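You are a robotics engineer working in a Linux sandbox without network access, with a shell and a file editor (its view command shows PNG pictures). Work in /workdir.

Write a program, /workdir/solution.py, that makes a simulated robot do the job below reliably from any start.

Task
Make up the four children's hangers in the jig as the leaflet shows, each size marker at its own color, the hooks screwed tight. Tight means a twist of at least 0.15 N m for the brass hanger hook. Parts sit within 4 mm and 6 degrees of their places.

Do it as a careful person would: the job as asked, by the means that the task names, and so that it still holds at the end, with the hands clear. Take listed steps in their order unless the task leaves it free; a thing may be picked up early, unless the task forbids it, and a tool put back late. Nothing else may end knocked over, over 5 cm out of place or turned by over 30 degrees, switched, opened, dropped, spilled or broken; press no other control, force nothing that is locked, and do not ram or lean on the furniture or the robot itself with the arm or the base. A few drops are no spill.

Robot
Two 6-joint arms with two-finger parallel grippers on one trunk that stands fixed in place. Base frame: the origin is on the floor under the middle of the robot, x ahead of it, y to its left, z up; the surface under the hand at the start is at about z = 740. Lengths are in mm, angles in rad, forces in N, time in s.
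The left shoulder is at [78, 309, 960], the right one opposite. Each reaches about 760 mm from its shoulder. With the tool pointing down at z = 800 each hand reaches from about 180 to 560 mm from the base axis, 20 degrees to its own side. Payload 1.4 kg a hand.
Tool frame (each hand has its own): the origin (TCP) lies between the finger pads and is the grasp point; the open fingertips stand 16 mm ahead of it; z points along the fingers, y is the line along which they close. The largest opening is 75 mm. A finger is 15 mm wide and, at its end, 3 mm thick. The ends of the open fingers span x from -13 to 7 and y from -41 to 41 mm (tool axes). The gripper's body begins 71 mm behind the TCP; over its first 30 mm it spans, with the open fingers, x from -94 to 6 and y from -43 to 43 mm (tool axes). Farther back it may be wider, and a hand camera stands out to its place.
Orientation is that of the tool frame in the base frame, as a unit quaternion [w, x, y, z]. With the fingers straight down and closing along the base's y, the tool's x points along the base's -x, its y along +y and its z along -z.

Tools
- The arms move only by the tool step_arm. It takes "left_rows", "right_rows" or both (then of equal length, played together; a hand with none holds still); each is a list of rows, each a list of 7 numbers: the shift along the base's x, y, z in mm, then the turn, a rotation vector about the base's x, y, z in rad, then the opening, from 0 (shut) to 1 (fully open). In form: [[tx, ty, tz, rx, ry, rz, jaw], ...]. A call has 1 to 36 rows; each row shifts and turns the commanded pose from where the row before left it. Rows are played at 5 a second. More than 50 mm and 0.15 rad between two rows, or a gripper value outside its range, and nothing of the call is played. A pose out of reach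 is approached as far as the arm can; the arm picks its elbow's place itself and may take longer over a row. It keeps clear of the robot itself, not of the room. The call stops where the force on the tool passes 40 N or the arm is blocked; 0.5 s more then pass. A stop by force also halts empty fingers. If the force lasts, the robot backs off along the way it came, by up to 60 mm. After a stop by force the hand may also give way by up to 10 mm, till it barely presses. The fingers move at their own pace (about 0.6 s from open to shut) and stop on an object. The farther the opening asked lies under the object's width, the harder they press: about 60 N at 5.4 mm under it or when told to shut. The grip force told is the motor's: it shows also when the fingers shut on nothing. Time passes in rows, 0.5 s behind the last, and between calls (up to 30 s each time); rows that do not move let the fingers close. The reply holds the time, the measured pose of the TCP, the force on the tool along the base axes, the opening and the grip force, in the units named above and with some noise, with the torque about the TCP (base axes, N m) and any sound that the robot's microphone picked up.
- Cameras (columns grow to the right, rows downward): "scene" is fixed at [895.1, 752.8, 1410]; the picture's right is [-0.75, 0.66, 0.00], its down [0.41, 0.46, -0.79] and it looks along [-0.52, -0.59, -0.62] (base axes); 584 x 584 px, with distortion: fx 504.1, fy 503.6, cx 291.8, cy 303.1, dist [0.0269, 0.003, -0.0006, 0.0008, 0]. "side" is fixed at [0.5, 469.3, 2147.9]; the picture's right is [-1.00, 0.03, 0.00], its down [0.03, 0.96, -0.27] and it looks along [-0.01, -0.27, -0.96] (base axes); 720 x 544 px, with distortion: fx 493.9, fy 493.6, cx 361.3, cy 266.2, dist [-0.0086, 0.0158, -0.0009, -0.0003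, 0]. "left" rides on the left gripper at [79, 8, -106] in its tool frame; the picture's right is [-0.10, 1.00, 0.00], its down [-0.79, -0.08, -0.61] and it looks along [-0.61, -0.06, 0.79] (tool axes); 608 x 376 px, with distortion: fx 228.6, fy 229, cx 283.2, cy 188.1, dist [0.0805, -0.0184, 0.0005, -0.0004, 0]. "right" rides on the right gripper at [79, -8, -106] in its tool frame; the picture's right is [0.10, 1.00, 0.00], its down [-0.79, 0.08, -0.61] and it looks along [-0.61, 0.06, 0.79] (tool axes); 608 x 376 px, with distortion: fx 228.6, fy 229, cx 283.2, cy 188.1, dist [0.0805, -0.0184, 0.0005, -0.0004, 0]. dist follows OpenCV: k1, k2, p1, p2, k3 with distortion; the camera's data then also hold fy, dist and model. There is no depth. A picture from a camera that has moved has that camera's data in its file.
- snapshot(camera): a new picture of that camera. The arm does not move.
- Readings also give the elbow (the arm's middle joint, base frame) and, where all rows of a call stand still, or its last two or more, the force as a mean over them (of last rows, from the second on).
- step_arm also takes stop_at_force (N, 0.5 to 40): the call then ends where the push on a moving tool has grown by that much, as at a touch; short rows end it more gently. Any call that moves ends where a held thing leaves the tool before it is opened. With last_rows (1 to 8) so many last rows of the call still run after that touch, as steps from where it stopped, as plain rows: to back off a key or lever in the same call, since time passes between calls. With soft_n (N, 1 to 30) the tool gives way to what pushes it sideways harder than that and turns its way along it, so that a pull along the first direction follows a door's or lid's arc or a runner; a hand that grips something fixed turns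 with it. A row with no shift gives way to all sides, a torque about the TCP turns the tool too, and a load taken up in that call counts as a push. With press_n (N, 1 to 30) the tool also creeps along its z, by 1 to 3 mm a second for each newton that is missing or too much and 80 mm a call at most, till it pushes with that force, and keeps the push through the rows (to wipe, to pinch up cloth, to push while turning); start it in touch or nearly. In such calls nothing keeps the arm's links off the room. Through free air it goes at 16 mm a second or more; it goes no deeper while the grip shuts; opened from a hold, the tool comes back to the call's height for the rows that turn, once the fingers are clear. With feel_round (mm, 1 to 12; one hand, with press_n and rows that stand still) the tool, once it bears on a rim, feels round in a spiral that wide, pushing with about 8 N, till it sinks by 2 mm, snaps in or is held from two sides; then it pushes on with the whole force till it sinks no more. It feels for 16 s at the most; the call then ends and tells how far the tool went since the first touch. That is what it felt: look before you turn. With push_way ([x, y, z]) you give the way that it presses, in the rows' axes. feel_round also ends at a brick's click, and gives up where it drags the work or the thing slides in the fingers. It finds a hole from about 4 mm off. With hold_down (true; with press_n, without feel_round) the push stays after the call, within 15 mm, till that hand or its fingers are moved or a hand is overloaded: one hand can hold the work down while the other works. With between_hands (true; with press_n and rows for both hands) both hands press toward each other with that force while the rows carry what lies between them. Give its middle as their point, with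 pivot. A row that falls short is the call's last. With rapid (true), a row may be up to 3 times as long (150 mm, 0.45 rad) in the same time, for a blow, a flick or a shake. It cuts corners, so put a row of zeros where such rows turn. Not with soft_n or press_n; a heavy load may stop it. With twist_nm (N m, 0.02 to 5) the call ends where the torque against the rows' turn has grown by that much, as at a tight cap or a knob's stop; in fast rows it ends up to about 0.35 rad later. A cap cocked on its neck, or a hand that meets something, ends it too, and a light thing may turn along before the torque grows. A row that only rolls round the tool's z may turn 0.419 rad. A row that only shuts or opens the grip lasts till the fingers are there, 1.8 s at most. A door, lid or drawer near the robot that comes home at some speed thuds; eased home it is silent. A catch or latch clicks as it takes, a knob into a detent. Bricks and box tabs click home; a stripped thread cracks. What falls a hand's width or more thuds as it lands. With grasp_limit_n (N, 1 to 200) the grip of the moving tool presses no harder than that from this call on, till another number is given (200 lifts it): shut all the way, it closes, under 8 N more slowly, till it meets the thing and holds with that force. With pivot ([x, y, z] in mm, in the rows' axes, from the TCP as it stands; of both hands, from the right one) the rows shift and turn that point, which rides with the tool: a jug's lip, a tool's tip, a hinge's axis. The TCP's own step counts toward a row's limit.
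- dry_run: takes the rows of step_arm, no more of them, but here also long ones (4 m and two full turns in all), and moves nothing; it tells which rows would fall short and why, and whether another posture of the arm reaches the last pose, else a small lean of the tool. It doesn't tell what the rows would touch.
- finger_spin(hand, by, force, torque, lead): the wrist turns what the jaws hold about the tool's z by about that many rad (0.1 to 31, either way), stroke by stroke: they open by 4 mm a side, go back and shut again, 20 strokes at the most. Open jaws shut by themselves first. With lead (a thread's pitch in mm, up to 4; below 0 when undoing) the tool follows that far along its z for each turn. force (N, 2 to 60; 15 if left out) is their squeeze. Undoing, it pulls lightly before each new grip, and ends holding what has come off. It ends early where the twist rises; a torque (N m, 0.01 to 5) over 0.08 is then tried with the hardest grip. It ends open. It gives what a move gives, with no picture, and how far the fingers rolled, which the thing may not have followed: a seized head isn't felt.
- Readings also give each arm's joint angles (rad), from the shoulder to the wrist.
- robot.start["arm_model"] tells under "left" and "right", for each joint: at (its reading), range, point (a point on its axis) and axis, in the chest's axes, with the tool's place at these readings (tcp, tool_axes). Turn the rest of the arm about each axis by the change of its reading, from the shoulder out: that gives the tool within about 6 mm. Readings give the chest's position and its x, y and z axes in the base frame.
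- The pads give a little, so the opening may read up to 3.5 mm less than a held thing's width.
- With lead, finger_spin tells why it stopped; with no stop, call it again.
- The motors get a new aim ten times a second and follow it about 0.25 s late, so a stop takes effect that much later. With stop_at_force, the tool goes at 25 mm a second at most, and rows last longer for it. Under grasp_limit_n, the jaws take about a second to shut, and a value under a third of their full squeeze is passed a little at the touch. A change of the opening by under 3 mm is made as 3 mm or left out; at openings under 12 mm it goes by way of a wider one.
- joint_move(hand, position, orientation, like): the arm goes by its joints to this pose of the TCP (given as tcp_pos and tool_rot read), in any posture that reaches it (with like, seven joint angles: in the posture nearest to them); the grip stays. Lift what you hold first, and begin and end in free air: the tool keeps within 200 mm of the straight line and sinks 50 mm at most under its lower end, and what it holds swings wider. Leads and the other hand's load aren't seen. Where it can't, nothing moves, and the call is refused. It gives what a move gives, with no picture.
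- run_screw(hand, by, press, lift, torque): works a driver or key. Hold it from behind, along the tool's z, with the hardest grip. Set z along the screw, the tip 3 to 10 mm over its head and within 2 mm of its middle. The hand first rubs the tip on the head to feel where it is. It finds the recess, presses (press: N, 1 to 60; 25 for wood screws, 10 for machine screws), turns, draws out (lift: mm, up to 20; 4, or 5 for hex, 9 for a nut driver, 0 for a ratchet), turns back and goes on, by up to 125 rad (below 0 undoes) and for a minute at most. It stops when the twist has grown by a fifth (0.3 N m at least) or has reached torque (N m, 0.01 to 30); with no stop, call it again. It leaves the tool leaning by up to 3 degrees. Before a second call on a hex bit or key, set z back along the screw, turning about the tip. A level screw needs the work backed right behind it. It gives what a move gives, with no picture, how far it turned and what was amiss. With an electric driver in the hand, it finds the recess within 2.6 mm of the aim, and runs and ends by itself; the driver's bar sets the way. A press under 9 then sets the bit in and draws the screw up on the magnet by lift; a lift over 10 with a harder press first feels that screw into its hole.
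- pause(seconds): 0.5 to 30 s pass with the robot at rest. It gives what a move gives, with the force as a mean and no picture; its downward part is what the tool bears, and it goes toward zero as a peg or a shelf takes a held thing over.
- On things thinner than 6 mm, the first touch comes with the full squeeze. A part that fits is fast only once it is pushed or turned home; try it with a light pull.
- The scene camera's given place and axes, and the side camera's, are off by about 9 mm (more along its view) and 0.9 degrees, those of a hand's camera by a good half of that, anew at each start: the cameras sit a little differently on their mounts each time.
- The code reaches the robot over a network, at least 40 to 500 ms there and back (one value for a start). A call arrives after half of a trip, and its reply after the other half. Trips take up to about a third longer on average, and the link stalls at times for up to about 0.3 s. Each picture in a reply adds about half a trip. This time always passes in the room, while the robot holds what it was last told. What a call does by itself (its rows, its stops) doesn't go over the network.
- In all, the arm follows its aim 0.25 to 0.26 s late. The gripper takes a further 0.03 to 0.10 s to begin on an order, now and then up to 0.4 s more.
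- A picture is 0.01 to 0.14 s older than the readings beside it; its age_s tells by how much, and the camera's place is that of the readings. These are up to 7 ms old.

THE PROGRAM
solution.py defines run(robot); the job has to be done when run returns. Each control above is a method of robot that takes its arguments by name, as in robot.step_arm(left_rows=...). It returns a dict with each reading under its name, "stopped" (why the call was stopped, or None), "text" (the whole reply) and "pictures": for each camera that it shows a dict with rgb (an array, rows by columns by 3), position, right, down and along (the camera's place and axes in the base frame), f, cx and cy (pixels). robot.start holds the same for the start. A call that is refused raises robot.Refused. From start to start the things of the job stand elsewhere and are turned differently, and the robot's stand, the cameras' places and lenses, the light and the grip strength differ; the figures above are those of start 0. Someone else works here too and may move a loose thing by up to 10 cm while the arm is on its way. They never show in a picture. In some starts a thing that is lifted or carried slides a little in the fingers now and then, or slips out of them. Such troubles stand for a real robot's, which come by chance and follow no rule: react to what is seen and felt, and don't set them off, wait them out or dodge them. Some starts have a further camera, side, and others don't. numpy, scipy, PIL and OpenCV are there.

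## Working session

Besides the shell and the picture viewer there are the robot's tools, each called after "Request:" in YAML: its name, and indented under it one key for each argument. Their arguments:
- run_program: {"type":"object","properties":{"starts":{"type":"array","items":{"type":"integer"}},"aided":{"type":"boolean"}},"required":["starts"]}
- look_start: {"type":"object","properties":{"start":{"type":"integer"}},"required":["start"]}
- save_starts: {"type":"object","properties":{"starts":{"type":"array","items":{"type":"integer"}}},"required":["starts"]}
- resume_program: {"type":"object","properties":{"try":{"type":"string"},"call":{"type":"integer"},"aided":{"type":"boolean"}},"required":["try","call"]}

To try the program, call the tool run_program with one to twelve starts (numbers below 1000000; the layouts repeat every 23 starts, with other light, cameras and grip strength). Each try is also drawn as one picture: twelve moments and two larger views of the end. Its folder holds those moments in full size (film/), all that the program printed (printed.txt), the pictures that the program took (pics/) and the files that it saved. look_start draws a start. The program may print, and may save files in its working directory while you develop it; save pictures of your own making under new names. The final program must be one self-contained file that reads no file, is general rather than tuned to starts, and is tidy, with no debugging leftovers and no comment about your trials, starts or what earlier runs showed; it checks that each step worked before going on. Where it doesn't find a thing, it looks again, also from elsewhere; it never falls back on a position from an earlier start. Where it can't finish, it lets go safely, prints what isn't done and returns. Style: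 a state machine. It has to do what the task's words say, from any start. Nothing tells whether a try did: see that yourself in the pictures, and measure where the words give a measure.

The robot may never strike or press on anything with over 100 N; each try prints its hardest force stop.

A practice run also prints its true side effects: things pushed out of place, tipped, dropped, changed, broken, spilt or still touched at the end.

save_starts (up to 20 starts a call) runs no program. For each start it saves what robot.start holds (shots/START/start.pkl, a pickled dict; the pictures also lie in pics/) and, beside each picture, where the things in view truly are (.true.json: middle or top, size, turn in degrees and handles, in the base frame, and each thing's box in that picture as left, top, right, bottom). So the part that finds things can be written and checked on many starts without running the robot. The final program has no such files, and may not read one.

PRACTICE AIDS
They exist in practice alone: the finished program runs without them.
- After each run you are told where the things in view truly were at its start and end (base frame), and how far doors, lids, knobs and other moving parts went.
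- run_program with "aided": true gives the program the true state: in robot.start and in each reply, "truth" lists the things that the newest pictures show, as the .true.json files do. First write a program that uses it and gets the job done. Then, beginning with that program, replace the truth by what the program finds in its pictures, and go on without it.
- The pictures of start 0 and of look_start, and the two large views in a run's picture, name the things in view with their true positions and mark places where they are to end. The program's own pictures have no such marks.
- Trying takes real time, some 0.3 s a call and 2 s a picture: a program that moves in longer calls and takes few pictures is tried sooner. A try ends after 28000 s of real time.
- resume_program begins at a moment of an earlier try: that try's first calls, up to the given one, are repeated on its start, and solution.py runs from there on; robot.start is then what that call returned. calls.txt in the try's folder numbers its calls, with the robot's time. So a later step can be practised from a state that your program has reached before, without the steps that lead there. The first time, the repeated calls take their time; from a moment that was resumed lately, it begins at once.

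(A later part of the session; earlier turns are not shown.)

Request:
run_program:
  starts: [187,189,191,194,196,197,198,200,201,204,205,238]

```text
start 187: the program ran to its end; ended at 2619 s after 1370 calls; force stops 0; side effects: none; picture: runs/044_start187/film.png
truly, at the start (base frame, mm): hanger jig middle [479.0, 205.0, 771.0], turned -92.0 degrees; hanger body middle [475.0, 587.0, 795.0], turned -1.0 degrees; cedar ring middle [544.0, -243.0, 749.0], turned 180.0 degrees; pink size marker middle [529.0, -180.0, 756.0], turned -38.0 degrees; hanger body middle [474.0, 547.0, 795.0], turned -1.0 degrees; cedar ring middle [476.0, -126.0, 752.0], turned 34.0 degrees; yellow size marker middle [449.0, 8.0, 756.0], turned -102.0 degrees; hanger body middle [473.0, 507.0, 795.0], turned -1.0 degrees; cedar ring middle [381.0, -129.0, 749.0], turned -149.0 degrees; green size marker middle [466.0, -215.0, 756.0], turned -146.0 degrees; hanger body middle [473.0, 467.0, 795.0], turned -1.0 degrees; cedar ring middle [387.0, -221.0, 751.0], turned -111.0 degrees; blue size marker middle [525.0, -39.0, 756.0], turned 99.0 degrees; brass hanger hook middle [591.0, 12.0, 751.0], turned 145.0 degrees; brass hanger hook middle [587.0, -48.0, 752.0], turned 54.0 degrees; brass hanger hook middle [607.0, -132.0, 750.0], turned 101.0 degrees
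truly, at the end (base frame, mm): hanger jig middle [461.0, 227.0, 771.0], turned -93.0 degrees; hanger body middle [465.0, 326.0, 803.0], turned -3.0 degrees; cedar ring middle [463.0, 260.0, 822.0], turned -94.0 degrees; pink size marker middle [466.0, 326.0, 835.0], turned -33.0 degrees; hanger body middle [462.0, 260.0, 803.0], turned -3.0 degrees; cedar ring middle [458.0, 195.0, 822.0], turned 15.0 degrees; yellow size marker middle [463.0, 259.0, 835.0], turned -69.0 degrees; hanger body middle [459.0, 194.0, 803.0], turned -3.0 degrees; cedar ring middle [455.0, 128.0, 822.0], turned -127.0 degrees; green size marker middle [458.0, 195.0, 835.0], turned -82.0 degrees; hanger body middle [456.0, 128.0, 803.0], turned -3.0 degrees; cedar ring middle [466.0, 326.0, 822.0], turned -96.0 degrees; blue size marker middle [455.0, 129.0, 835.0], turned 111.0 degrees; brass hanger hook middle [455.0, 128.0, 883.0], turned 178.0 degrees; brass hanger hook middle [459.0, 194.0, 883.0], turned 179.0 degrees; brass hanger hook middle [465.0, 326.0, 883.0], turned 178.0 degrees
All four hangers are made up; their hooks are tight at 0.30, 0.29, 0.28, 0.30 N m.

start 189: the program ran to its end; ended at 2868 s after 1550 calls; force stops 0; side effects: none; picture: runs/044_start189/film.png
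truly, at the start (base frame, mm): hanger jig middle [417.0, 151.0, 771.0], turned 149.0 degrees; hanger body middle [488.0, 479.0, 795.0], turned -6.0 degrees; cedar ring middle [329.0, -61.0, 749.0], turned 17.0 degrees; pink size marker middle [387.0, -222.0, 756.0], turned 158.0 degrees; hanger body middle [484.0, 439.0, 795.0], turned -6.0 degrees; cedar ring middle [340.0, -135.0, 752.0], turned -133.0 degrees; yellow size marker middle [423.0, -75.0, 756.0], turned -174.0 degrees; hanger body middle [480.0, 399.0, 795.0], turned -6.0 degrees; cedar ring middle [331.0, -213.0, 749.0], turned -91.0 degrees; green size marker middle [446.0, -268.0, 756.0], turned 72.0 degrees; hanger body middle [476.0, 360.0, 795.0], turned -6.0 degrees; cedar ring middle [357.0, -332.0, 752.0], turned -11.0 degrees; blue size marker middle [423.0, -169.0, 756.0], turned 17.0 degrees; brass hanger hook middle [574.0, -48.0, 745.0], turned 14.0 degrees; brass hanger hook middle [555.0, -158.0, 750.0], turned -117.0 degrees; brass hanger hook middle [518.0, -228.0, 788.0], turned 0.0 degrees
truly, at the end (base frame, mm): hanger jig middle [506.0, 149.0, 771.0], turned 141.0 degrees; hanger body middle [429.0, 211.0, 803.0], turned 51.0 degrees; cedar ring middle [584.0, 87.0, 822.0], turned 61.0 degrees; pink size marker middle [584.0, 87.0, 835.0], turned -163.0 degrees; hanger body middle [480.0, 170.0, 803.0], turned 51.0 degrees; cedar ring middle [532.0, 128.0, 822.0], turned -82.0 degrees; yellow size marker middle [533.0, 128.0, 835.0], turned 148.0 degrees; hanger body middle [532.0, 129.0, 803.0], turned 51.0 degrees; cedar ring middle [480.0, 169.0, 822.0], turned -59.0 degrees; green size marker middle [480.0, 171.0, 835.0], turned -159.0 degrees; hanger body middle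 [583.0, 87.0, 803.0], turned 51.0 degrees; cedar ring middle [429.0, 212.0, 822.0], turned 124.0 degrees; blue size marker middle [429.0, 212.0, 835.0], turned 35.0 degrees; brass hanger hook middle [583.0, 87.0, 883.0], turned -130.0 degrees; brass hanger hook middle [531.0, 128.0, 883.0], turned -128.0 degrees; brass hanger hook middle [480.0, 170.0, 883.0], turned -128.0 degrees
Setback: the jig is not where it was.
Setback: the body slipped out of the fingers.
Setback: no free way for the left hand.
All four hangers are made up; their hooks are tight at 0.34, 0.28, 0.29, 0.28 N m.

start 191: the program ran to its end; ended at 3777 s after 1881 calls; force stops 0; side effects: none; picture: runs/044_start191/film.png
truly, at the start (base frame, mm): hanger jig middle [536.0, 284.0, 771.0], turned -122.0 degrees; hanger body middle [520.0, 623.0, 795.0], turned -7.0 degrees; cedar ring middle [379.0, -33.0, 749.0], turned -174.0 degrees; pink size marker middle [517.0, -92.0, 756.0], turned 44.0 degrees; hanger body middle [515.0, 583.0, 795.0], turned -7.0 degrees; cedar ring middle [428.0, 63.0, 752.0], turned -31.0 degrees; yellow size marker middle [506.0, 77.0, 756.0], turned 7.0 degrees; hanger body middle [511.0, 544.0, 795.0], turned -7.0 degrees; cedar ring middle [461.0, -69.0, 752.0], turned 12.0 degrees; green size marker middle [498.0, -144.0, 756.0], turned -90.0 degrees; hanger body middle [506.0, 504.0, 795.0], turned -7.0 degrees; cedar ring middle [389.0, -144.0, 751.0], turned 102.0 degrees; blue size marker middle [472.0, -17.0, 756.0], turned 169.0 degrees; brass hanger hook middle [740.0, -17.0, 745.0], turned -154.0 degrees; brass hanger hook middle [581.0, -24.0, 752.0], turned 89.0 degrees; brass hanger hook middle [571.0, -95.0, 753.0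], turned -174.0 degrees
truly, at the end (base frame, mm): hanger jig middle [534.0, 283.0, 771.0], turned -122.0 degrees; hanger body middle [587.0, 366.0, 803.0], turned -32.0 degrees; cedar ring middle [552.0, 311.0, 822.0], turned -149.0 degrees; pink size marker middle [587.0, 366.0, 835.0], turned 156.0 degrees; hanger body middle [552.0, 311.0, 803.0], turned -32.0 degrees; cedar ring middle [587.0, 366.0, 822.0], turned -3.0 degrees; yellow size marker middle [552.0, 310.0, 835.0], turned -66.0 degrees; hanger body middle [516.0, 255.0, 803.0], turned -32.0 degrees; cedar ring middle [516.0, 255.0, 822.0], turned 39.0 degrees; green size marker middle [516.0, 256.0, 835.0], turned -43.0 degrees; hanger body middle [481.0, 199.0, 803.0], turned -32.0 degrees; cedar ring middle [481.0, 198.0, 822.0], turned 77.0 degrees; blue size marker middle [480.0, 199.0, 835.0], turned -106.0 degrees; brass hanger hook middle [516.0, 255.0, 883.0], turned 150.0 degrees; brass hanger hook middle [587.0, 366.0, 883.0], turned 150.0 degrees; brass hanger hook middle [439.0, -46.0, 753.0], turned -74.0 degrees
Setback: no free way for the left hand.
Not done: the hook at the blue patch.

start 194: the program ran to its end; ended at 2766 s after 1537 calls; force stops 0; side effects: none; picture: runs/044_start194/film.png
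truly, at the start (base frame, mm): hanger jig middle [411.0, 248.0, 771.0], turned 161.0 degrees; hanger body middle [418.0, 540.0, 795.0], turned 8.0 degrees; cedar ring middle [386.0, 54.0, 749.0], turned -140.0 degrees; pink size marker middle [448.0, -128.0, 756.0], turned -90.0 degrees; hanger body middle [424.0, 500.0, 795.0], turned 8.0 degrees; cedar ring middle [474.0, -38.0, 752.0], turned 89.0 degrees; yellow size marker middle [424.0, 1.0, 756.0], turned 9.0 degrees; hanger body middle [429.0, 460.0, 795.0], turned 8.0 degrees; cedar ring middle [413.0, -233.0, 752.0], turned 145.0 degrees; green size marker middle [458.0, -174.0, 756.0], turned 110.0 degrees; hanger body middle [435.0, 421.0, 795.0], turned 8.0 degrees; cedar ring middle [331.0, -239.0, 749.0], turned 153.0 degrees; blue size marker middle [435.0, -84.0, 756.0], turned 16.0 degrees; brass hanger hook middle [594.0, 62.0, 745.0], turned 168.0 degrees; brass hanger hook middle [689.0, -48.0, 745.0], turned -106.0 degrees; brass hanger hook middle [503.0, -134.0, 753.0], turned 123.0 degrees
truly, at the end (base frame, mm): hanger jig middle [406.0, 253.0, 771.0], turned 165.0 degrees; hanger body middle [501.0, 228.0, 803.0], turned -105.0 degrees; cedar ring middle [502.0, 227.0, 822.0], turned -139.0 degrees; pink size marker middle [501.0, 227.0, 835.0], turned -109.0 degrees; hanger body middle [438.0, 245.0, 803.0], turned -104.0 degrees; cedar ring middle [438.0, 245.0, 822.0], turned -60.0 degrees; yellow size marker middle [438.0, 246.0, 835.0], turned -35.0 degrees; hanger body middle [374.0, 262.0, 803.0], turned -104.0 degrees; cedar ring middle [310.0, 278.0, 822.0], turned 137.0 degrees; green size marker middle [375.0, 263.0, 835.0], turned 47.0 degrees; hanger body middle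 [311.0, 279.0, 803.0], turned -104.0 degrees; cedar ring middle [375.0, 262.0, 822.0], turned 104.0 degrees; blue size marker middle [310.0, 279.0, 835.0], turned -3.0 degrees; brass hanger hook middle [501.0, 228.0, 883.0], turned 77.0 degrees; brass hanger hook middle [310.0, 280.0, 883.0], turned 80.0 degrees; brass hanger hook middle [438.0, 245.0, 883.0], turned 75.0 degrees
Setback: the body slipped out of the fingers.
Setback: the hook slipped out of the fingers.
All four hangers are made up; their hooks are tight at 0.28, 0.32, 0.28, 0.28 N m.

start 196: the program ran to its end; ended at 2801 s after 1472 calls; force stops 0; side effects: none; picture: runs/044_start196/film.png
truly, at the start (base frame, mm): hanger jig middle [404.0, 251.0, 771.0], turned 168.0 degrees; hanger body middle [429.0, 604.0, 795.0], turned 2.0 degrees; cedar ring middle [364.0, 93.0, 751.0], turned -29.0 degrees; pink size marker middle [502.0, -111.0, 756.0], turned -71.0 degrees; hanger body middle [430.0, 564.0, 795.0], turned 2.0 degrees; cedar ring middle [407.0, -32.0, 752.0], turned 87.0 degrees; yellow size marker middle [435.0, 83.0, 756.0], turned -60.0 degrees; hanger body middle [432.0, 524.0, 795.0], turned 2.0 degrees; cedar ring middle [355.0, -80.0, 752.0], turned -172.0 degrees; green size marker middle [460.0, -127.0, 756.0], turned -117.0 degrees; hanger body middle [434.0, 484.0, 795.0], turned 2.0 degrees; cedar ring middle [348.0, -158.0, 752.0], turned 102.0 degrees; blue size marker middle [469.0, -12.0, 756.0], turned 34.0 degrees; brass hanger hook middle [606.0, 90.0, 745.0], turned 23.0 degrees; brass hanger hook middle [585.0, 30.0, 749.0], turned -69.0 degrees; brass hanger hook middle [518.0, -78.0, 788.0], turned 0.0 degrees
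truly, at the end (base frame, mm): hanger jig middle [406.0, 252.0, 771.0], turned 164.0 degrees; hanger body middle [311.0, 279.0, 803.0], turned 74.0 degrees; cedar ring middle [500.0, 224.0, 822.0], turned 55.0 degrees; pink size marker middle [500.0, 226.0, 835.0], turned -42.0 degrees; hanger body middle [374.0, 261.0, 803.0], turned 74.0 degrees; cedar ring middle [374.0, 261.0, 822.0], turned -121.0 degrees; yellow size marker middle [438.0, 243.0, 835.0], turned 23.0 degrees; hanger body middle [437.0, 243.0, 803.0], turned 74.0 degrees; cedar ring middle [437.0, 244.0, 822.0], turned -32.0 degrees; green size marker middle [374.0, 262.0, 835.0], turned -51.0 degrees; hanger body middle [501.0, 225.0, 803.0], turned 74.0 degrees; cedar ring middle [311.0, 279.0, 822.0], turned -140.0 degrees; blue size marker middle [310.0, 279.0, 835.0], turned -118.0 degrees; brass hanger hook middle [437.0, 243.0, 883.0], turned -108.0 degrees; brass hanger hook middle [374.0, 261.0, 883.0], turned -104.0 degrees; brass hanger hook middle [500.0, 225.0, 883.0], turned -106.0 degrees
Setback: the body slipped out of the fingers.
Setback: the body slipped out of the fingers.
Setback: the hook slipped out of the fingers.
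All four hangers are made up; their hooks are tight at 0.29, 0.29, 0.28, 0.28 N m.

start 197: the program ran to its end; ended at 2769 s after 1429 calls; force stops 0; side effects: none; picture: runs/044_start197/film.png
truly, at the start (base frame, mm): hanger jig middle [409.0, 217.0, 771.0], turned 12.0 degrees; hanger body middle [454.0, 591.0, 795.0], turned 7.0 degrees; cedar ring middle [410.0, 51.0, 752.0], turned -40.0 degrees; pink size marker middle [448.0, -78.0, 756.0], turned -90.0 degrees; hanger body middle [459.0, 551.0, 795.0], turned 7.0 degrees; cedar ring middle [558.0, -149.0, 751.0], turned -167.0 degrees; yellow size marker middle [467.0, 88.0, 756.0], turned 39.0 degrees; hanger body middle [464.0, 512.0, 795.0], turned 7.0 degrees; cedar ring middle [398.0, -64.0, 752.0], turned -170.0 degrees; green size marker middle [407.0, -132.0, 756.0], turned 42.0 degrees; hanger body middle [469.0, 472.0, 795.0], turned 7.0 degrees; cedar ring middle [341.0, -115.0, 752.0], turned 96.0 degrees; blue size marker middle [468.0, -26.0, 756.0], turned -62.0 degrees; brass hanger hook middle [574.0, 64.0, 748.0], turned -145.0 degrees; brass hanger hook middle [569.0, -38.0, 750.0], turned 140.0 degrees; brass hanger hook middle [518.0, -78.0, 788.0], turned 0.0 degrees
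truly, at the end (base frame, mm): hanger jig middle [411.0, 230.0, 771.0], turned 15.0 degrees; hanger body middle [507.0, 257.0, 803.0], turned -74.0 degrees; cedar ring middle [506.0, 257.0, 822.0], turned -98.0 degrees; pink size marker middle [317.0, 202.0, 835.0], turned -103.0 degrees; hanger body middle [443.0, 239.0, 803.0], turned -74.0 degrees; cedar ring middle [316.0, 202.0, 823.0], turned 143.0 degrees; yellow size marker middle [380.0, 221.0, 835.0], turned -19.0 degrees; hanger body middle [379.0, 221.0, 803.0], turned -74.0 degrees; cedar ring middle [443.0, 238.0, 822.0], turned -108.0 degrees; green size marker middle [444.0, 239.0, 835.0], turned 29.0 degrees; hanger body middle [316.0, 203.0, 803.0], turned -75.0 degrees; cedar ring middle [379.0, 222.0, 822.0], turned 29.0 degrees; blue size marker middle [506.0, 257.0, 835.0], turned -145.0 degrees; brass hanger hook middle [316.0, 202.0, 883.0], turned 106.0 degrees; brass hanger hook middle [443.0, 239.0, 883.0], turned 107.0 degrees; brass hanger hook middle [506.0, 257.0, 883.0], turned 107.0 degrees
All four hangers are made up; their hooks are tight at 0.30, 0.28, 0.30, 0.32 N m.

start 198: the program ran to its end; ended at 3052 s after 1373 calls; force stops 0; side effects: none; picture: runs/044_start198/film.png
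truly, at the start (base frame, mm): hanger jig middle [458.0, 270.0, 771.0], turned -90.0 degrees; hanger body middle [414.0, 620.0, 795.0], turned 14.0 degrees; cedar ring middle [375.0, 81.0, 752.0], turned 103.0 degrees; pink size marker middle [448.0, -78.0, 756.0], turned -90.0 degrees; hanger body middle [423.0, 581.0, 795.0], turned 14.0 degrees; cedar ring middle [397.0, -74.0, 752.0], turned -47.0 degrees; yellow size marker middle [448.0, 54.0, 756.0], turned -90.0 degrees; hanger body middle [433.0, 542.0, 795.0], turned 14.0 degrees; cedar ring middle [329.0, -83.0, 749.0], turned 68.0 degrees; green size marker middle [498.0, -194.0, 748.0], turned 122.0 degrees; hanger body middle [443.0, 504.0, 795.0], turned 14.0 degrees; cedar ring middle [376.0, -15.0, 752.0], turned -107.0 degrees; blue size marker middle [427.0, 8.0, 756.0], turned 75.0 degrees; brass hanger hook middle [572.0, 117.0, 745.0], turned 82.0 degrees; brass hanger hook middle [537.0, -33.0, 753.0], turned -140.0 degrees; brass hanger hook middle [518.0, -78.0, 788.0], turned 0.0 degrees
truly, at the end (base frame, mm): hanger jig middle [458.0, 270.0, 771.0], turned -90.0 degrees; hanger body middle [458.0, 369.0, 803.0], turned 0.0 degrees; cedar ring middle [457.0, 171.0, 822.0], turned 98.0 degrees; pink size marker middle [458.0, 369.0, 835.0], turned -3.0 degrees; hanger body middle [459.0, 303.0, 803.0], turned -1.0 degrees; cedar ring middle [459.0, 303.0, 823.0], turned 57.0 degrees; yellow size marker middle [458.0, 302.0, 835.0], turned -101.0 degrees; hanger body middle [458.0, 237.0, 803.0], turned 0.0 degrees; cedar ring middle [458.0, 237.0, 822.0], turned 133.0 degrees; green size marker middle [458.0, 237.0, 835.0], turned 97.0 degrees; hanger body middle [458.0, 171.0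, 803.0], turned 0.0 degrees; cedar ring middle [458.0, 370.0, 822.0], turned -49.0 degrees; blue size marker middle [457.0, 172.0, 835.0], turned 55.0 degrees; brass hanger hook middle [458.0, 171.0, 883.0], turned 179.0 degrees; brass hanger hook middle [458.0, 369.0, 883.0], turned 179.0 degrees; brass hanger hook middle [458.0, 237.0, 883.0], turned -2.0 degrees
Setback: the hook slipped out of the fingers.
Setback: the hook slipped out of the fingers.
All four hangers are made up; their hooks are tight at 0.32, 0.31, 0.29, 0.28 N m.

start 200: the program ran to its end; ended at 3089 s after 1517 calls; force stops 0; side effects: none; picture: runs/044_start200/film.png
truly, at the start (base frame, mm): hanger jig middle [451.0, 169.0, 771.0], turned -5.0 degrees; hanger body middle [528.0, 487.0, 795.0], turned 7.0 degrees; cedar ring middle [552.0, -73.0, 752.0], turned -120.0 degrees; pink size marker middle [489.0, -213.0, 756.0], turned -102.0 degrees; hanger body middle [533.0, 447.0, 795.0], turned 7.0 degrees; cedar ring middle [436.0, -134.0, 752.0], turned 78.0 degrees; yellow size marker middle [496.0, -73.0, 756.0], turned -171.0 degrees; hanger body middle [537.0, 407.0, 795.0], turned 7.0 degrees; cedar ring middle [422.0, -199.0, 752.0], turned 78.0 degrees; green size marker middle [476.0, -291.0, 756.0], turned 153.0 degrees; hanger body middle [542.0, 367.0, 795.0], turned 7.0 degrees; cedar ring middle [616.0, -341.0, 744.0], turned 147.0 degrees; blue size marker middle [523.0, -130.0, 756.0], turned -174.0 degrees; brass hanger hook middle [613.0, -128.0, 750.0], turned 103.0 degrees; brass hanger hook middle [592.0, -195.0, 753.0], turned 179.0 degrees; brass hanger hook middle [575.0, -249.0, 750.0], turned -137.0 degrees
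truly, at the end (base frame, mm): hanger jig middle [452.0, 173.0, 771.0], turned -1.0 degrees; hanger body middle [551.0, 171.0, 803.0], turned -90.0 degrees; cedar ring middle [551.0, 172.0, 822.0], turned -160.0 degrees; pink size marker middle [353.0, 174.0, 835.0], turned -171.0 degrees; hanger body middle [485.0, 172.0, 803.0], turned -90.0 degrees; cedar ring middle [353.0, 175.0, 822.0], turned -23.0 degrees; yellow size marker middle [418.0, 173.0, 835.0], turned 177.0 degrees; hanger body middle [419.0, 173.0, 803.0], turned -90.0 degrees; cedar ring middle [418.0, 172.0, 822.0], turned 56.0 degrees; green size marker middle [484.0, 173.0, 835.0], turned -163.0 degrees; hanger body middle [353.0, 174.0, 803.0], turned -90.0 degrees; cedar ring middle [486.0, 171.0, 822.0], turned 117.0 degrees; blue size marker middle [551.0, 171.0, 835.0], turned 68.0 degrees; brass hanger hook middle [353.0, 174.0, 883.0], turned 88.0 degrees; brass hanger hook middle [485.0, 172.0, 883.0], turned -90.0 degrees; brass hanger hook middle [551.0, 172.0, 883.0], turned 89.0 degrees
Setback: the ring is not where it was.
All four hangers are made up; their hooks are tight at 0.30, 0.32, 0.28, 0.29 N m.

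start 201: the program ran to its end; ended at 2616 s after 1337 calls; force stops 0; side effects: none; picture: runs/044_start201/film.png
truly, at the start (base frame, mm): hanger jig middle [431.0, 217.0, 771.0], turned -144.0 degrees; hanger body middle [443.0, 563.0, 795.0], turned -8.0 degrees; cedar ring middle [336.0, -3.0, 752.0], turned 92.0 degrees; pink size marker middle [377.0, -144.0, 756.0], turned -152.0 degrees; hanger body middle [437.0, 523.0, 795.0], turned -8.0 degrees; cedar ring middle [514.0, -236.0, 749.0], turned 79.0 degrees; yellow size marker middle [432.0, 42.0, 756.0], turned 41.0 degrees; hanger body middle [431.0, 484.0, 795.0], turned -8.0 degrees; cedar ring middle [455.0, -238.0, 750.0], turned 9.0 degrees; green size marker middle [402.0, -191.0, 756.0], turned -91.0 degrees; hanger body middle [426.0, 444.0, 795.0], turned -8.0 degrees; cedar ring middle [371.0, -93.0, 752.0], turned -106.0 degrees; blue size marker middle [323.0, -107.0, 756.0], turned 12.0 degrees; brass hanger hook middle [500.0, 10.0, 751.0], turned 172.0 degrees; brass hanger hook middle [500.0, -83.0, 750.0], turned -41.0 degrees; brass hanger hook middle [473.0, -126.0, 788.0], turned -1.0 degrees
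truly, at the end (base frame, mm): hanger jig middle [428.0, 217.0, 771.0], turned -144.0 degrees; hanger body middle [508.0, 275.0, 803.0], turned -54.0 degrees; cedar ring middle [509.0, 274.0, 822.0], turned 127.0 degrees; pink size marker middle [509.0, 276.0, 835.0], turned -102.0 degrees; hanger body middle [455.0, 236.0, 803.0], turned -54.0 degrees; cedar ring middle [348.0, 159.0, 822.0], turned 167.0 degrees; yellow size marker middle [455.0, 236.0, 835.0], turned 59.0 degrees; hanger body middle [401.0, 198.0, 803.0], turned -54.0 degrees; cedar ring middle [400.0, 198.0, 822.0], turned 163.0 degrees; green size marker middle [400.0, 198.0, 835.0], turned -95.0 degrees; hanger body middle [348.0, 160.0, 803.0], turned -55.0 degrees; cedar ring middle [455.0, 236.0, 822.0], turned -146.0 degrees; blue size marker middle [348.0, 159.0, 835.0], turned 100.0 degrees; brass hanger hook middle [508.0, 275.0, 883.0], turned 128.0 degrees; brass hanger hook middle [401.0, 198.0, 883.0], turned 127.0 degrees; brass hanger hook middle [454.0, 237.0, 883.0], turned 124.0 degrees
All four hangers are made up; their hooks are tight at 0.28, 0.32, 0.28, 0.30 N m.

start 204: the program ran to its end; ended at 4030 s after 1838 calls; force stops 0; side effects: none; picture: runs/044_start204/film.png
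truly, at the start (base frame, mm): hanger jig middle [437.0, 157.0, 771.0], turned 177.0 degrees; hanger body middle [427.0, 509.0, 795.0], turned 24.0 degrees; cedar ring middle [559.0, -168.0, 750.0], turned -75.0 degrees; pink size marker middle [414.0, -118.0, 756.0], turned 68.0 degrees; hanger body middle [444.0, 473.0, 795.0], turned 24.0 degrees; cedar ring middle [436.0, -245.0, 749.0], turned 25.0 degrees; yellow size marker middle [421.0, 3.0, 756.0], turned -167.0 degrees; hanger body middle [460.0, 436.0, 795.0], turned 24.0 degrees; cedar ring middle [337.0, -123.0, 750.0], turned 148.0 degrees; green size marker middle [417.0, -179.0, 756.0], turned -11.0 degrees; hanger body middle [477.0, 400.0, 795.0], turned 24.0 degrees; cedar ring middle [330.0, -238.0, 749.0], turned -23.0 degrees; blue size marker middle [481.0, -74.0, 756.0], turned 97.0 degrees; brass hanger hook middle [551.0, 32.0, 750.0], turned 51.0 degrees; brass hanger hook middle [586.0, -43.0, 745.0], turned 19.0 degrees; brass hanger hook middle [502.0, -119.0, 753.0], turned 82.0 degrees
truly, at the end (base frame, mm): hanger jig middle [437.0, 160.0, 771.0], turned 179.0 degrees; hanger body middle [535.0, 158.0, 803.0], turned -91.0 degrees; cedar ring middle [338.0, 160.0, 822.0], turned -61.0 degrees; pink size marker middle [536.0, 158.0, 835.0], turned 62.0 degrees; hanger body middle [469.0, 159.0, 803.0], turned -91.0 degrees; cedar ring middle [403.0, 161.0, 823.0], turned -71.0 degrees; yellow size marker middle [469.0, 158.0, 835.0], turned 177.0 degrees; hanger body middle [404.0, 160.0, 803.0], turned -91.0 degrees; cedar ring middle [535.0, 157.0, 822.0], turned 138.0 degrees; green size marker middle [404.0, 160.0, 835.0], turned -19.0 degrees; hanger body middle [338.0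, 161.0, 803.0], turned -90.0 degrees; cedar ring middle [468.0, 158.0, 822.0], turned -39.0 degrees; blue size marker middle [337.0, 161.0, 835.0], turned 73.0 degrees; brass hanger hook middle [340.0, -18.0, 750.0], turned 125.0 degrees; brass hanger hook middle [338.0, 161.0, 883.0], turned -91.0 degrees; brass hanger hook middle [535.0, 158.0, 883.0], turned 87.0 degrees
Setback: something is in the way of the fingers.
Setback: the fingers missed the hook.
Setback: the fingers missed the hook.
Setback: the fingers missed the hook.
Setback: the fingers missed the hook.
Setback: the fingers missed the hook.
Setback: the fingers missed the hook.
Setback: the fingers missed the hook.
Setback: the fingers missed the hook.
Setback: the fingers missed the hook.
Setback: the hook slipped out of the fingers.
Not done: the hook at the green patch.

start 205: the program ran to its end; ended at 3316 s after 1890 calls; force stops 0; side effects: none; picture: runs/044_start205/film.png
truly, at the start (base frame, mm): hanger jig middle [340.0, 250.0, 771.0], turned 179.0 degrees; hanger body middle [390.0, 569.0, 795.0], turned 13.0 degrees; cedar ring middle [280.0, 87.0, 749.0], turned 117.0 degrees; pink size marker middle [429.0, -122.0, 756.0], turned -152.0 degrees; hanger body middle [399.0, 530.0, 795.0], turned 13.0 degrees; cedar ring middle [278.0, 21.0, 749.0], turned 50.0 degrees; yellow size marker middle [413.0, 45.0, 756.0], turned 70.0 degrees; hanger body middle [408.0, 491.0, 795.0], turned 13.0 degrees; cedar ring middle [361.0, -1.0, 752.0], turned -31.0 degrees; green size marker middle [376.0, -143.0, 756.0], turned 19.0 degrees; hanger body middle [417.0, 452.0, 795.0], turned 13.0 degrees; cedar ring middle [297.0, -156.0, 752.0], turned 168.0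 degrees; blue size marker middle [450.0, -43.0, 756.0], turned 107.0 degrees; brass hanger hook middle [516.0, 96.0, 745.0], turned 85.0 degrees; brass hanger hook middle [505.0, 8.0, 750.0], turned -116.0 degrees; brass hanger hook middle [493.0, -117.0, 752.0], turned 36.0 degrees
truly, at the end (base frame, mm): hanger jig middle [344.0, 251.0, 771.0], turned 180.0 degrees; hanger body middle [443.0, 250.0, 803.0], turned -90.0 degrees; cedar ring middle [245.0, 252.0, 822.0], turned 31.0 degrees; pink size marker middle [443.0, 251.0, 835.0], turned -159.0 degrees; hanger body middle [377.0, 251.0, 803.0], turned -90.0 degrees; cedar ring middle [442.0, 250.0, 822.0], turned -13.0 degrees; yellow size marker middle [377.0, 250.0, 835.0], turned 65.0 degrees; hanger body middle [312.0, 251.0, 803.0], turned -90.0 degrees; cedar ring middle [377.0, 250.0, 822.0], turned -21.0 degrees; green size marker middle [311.0, 251.0, 835.0], turned 31.0 degrees; hanger body middle [246.0, 251.0, 803.0], turned -90.0 degrees; cedar ring middle [311.0, 250.0, 822.0], turned 113.0 degrees; blue size marker middle [246.0, 252.0, 835.0], turned 146.0 degrees; brass hanger hook middle [246.0, 252.0, 883.0], turned 93.0 degrees; brass hanger hook middle [377.0, 251.0, 883.0], turned 91.0 degrees; brass hanger hook middle [443.0, 251.0, 883.0], turned 91.0 degrees
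Setback: something is in the way of the fingers.
Setback: the right hand was stopped on its way.
Setback: something is in the way of the fingers.
Setback: the left hand was stopped on its way.
Setback: the left hand was stopped on its way.
Setback: the hook slipped out of the fingers.
Setback: the hook's thread does not take.
Setback: the fingers missed the hook.
All four hangers are made up; their hooks are tight at 0.31, 0.32, 0.28, 0.28 N m.

start 238: the program ran to its end; ended at 2755 s after 1508 calls; force stops 0; side effects: none; picture: runs/044_start238/film.png
truly, at the start (base frame, mm): hanger jig middle [419.0, 209.0, 771.0], turned 10.0 degrees; hanger body middle [503.0, 523.0, 795.0], turned 5.0 degrees; cedar ring middle [336.0, -27.0, 752.0], turned 25.0 degrees; pink size marker middle [430.0, -106.0, 756.0], turned 64.0 degrees; hanger body middle [506.0, 484.0, 795.0], turned 5.0 degrees; cedar ring middle [366.0, -75.0, 752.0], turned 99.0 degrees; yellow size marker middle [415.0, 55.0, 750.0], turned -176.0 degrees; hanger body middle [510.0, 444.0, 795.0], turned 5.0 degrees; cedar ring middle [358.0, -129.0, 752.0], turned -177.0 degrees; green size marker middle [479.0, -248.0, 750.0], turned 16.0 degrees; hanger body middle [513.0, 404.0, 795.0], turned 5.0 degrees; cedar ring middle [395.0, -234.0, 752.0], turned 40.0 degrees; blue size marker middle [434.0, -64.0, 756.0], turned -81.0 degrees; brass hanger hook middle [627.0, 19.0, 745.0], turned 172.0 degrees; brass hanger hook middle [520.0, -33.0, 750.0], turned -63.0 degrees; brass hanger hook middle [480.0, -101.0, 753.0], turned 98.0 degrees
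truly, at the end (base frame, mm): hanger jig middle [416.0, 208.0, 771.0], turned 9.0 degrees; hanger body middle [513.0, 224.0, 803.0], turned -81.0 degrees; cedar ring middle [513.0, 224.0, 822.0], turned 72.0 degrees; pink size marker middle [318.0, 193.0, 835.0], turned 73.0 degrees; hanger body middle [448.0, 213.0, 803.0], turned -81.0 degrees; cedar ring middle [447.0, 213.0, 822.0], turned 154.0 degrees; yellow size marker middle [382.0, 203.0, 835.0], turned 160.0 degrees; hanger body middle [383.0, 203.0, 803.0], turned -81.0 degrees; cedar ring middle [382.0, 203.0, 822.0], turned -38.0 degrees; green size marker middle [448.0, 213.0, 835.0], turned 178.0 degrees; hanger body middle [318.0, 192.0, 803.0], turned -81.0 degrees; cedar ring middle [318.0, 191.0, 822.0], turned 104.0 degrees; blue size marker middle [514.0, 224.0, 835.0], turned -128.0 degrees; brass hanger hook middle [383.0, 203.0, 883.0], turned 100.0 degrees; brass hanger hook middle [513.0, 225.0, 883.0], turned 101.0 degrees; brass hanger hook middle [318.0, 192.0, 883.0], turned 100.0 degrees
Setback: the fingers missed the hook's loop.
All four hangers are made up; their hooks are tight at 0.28, 0.32, 0.31, 0.28 N m.
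```

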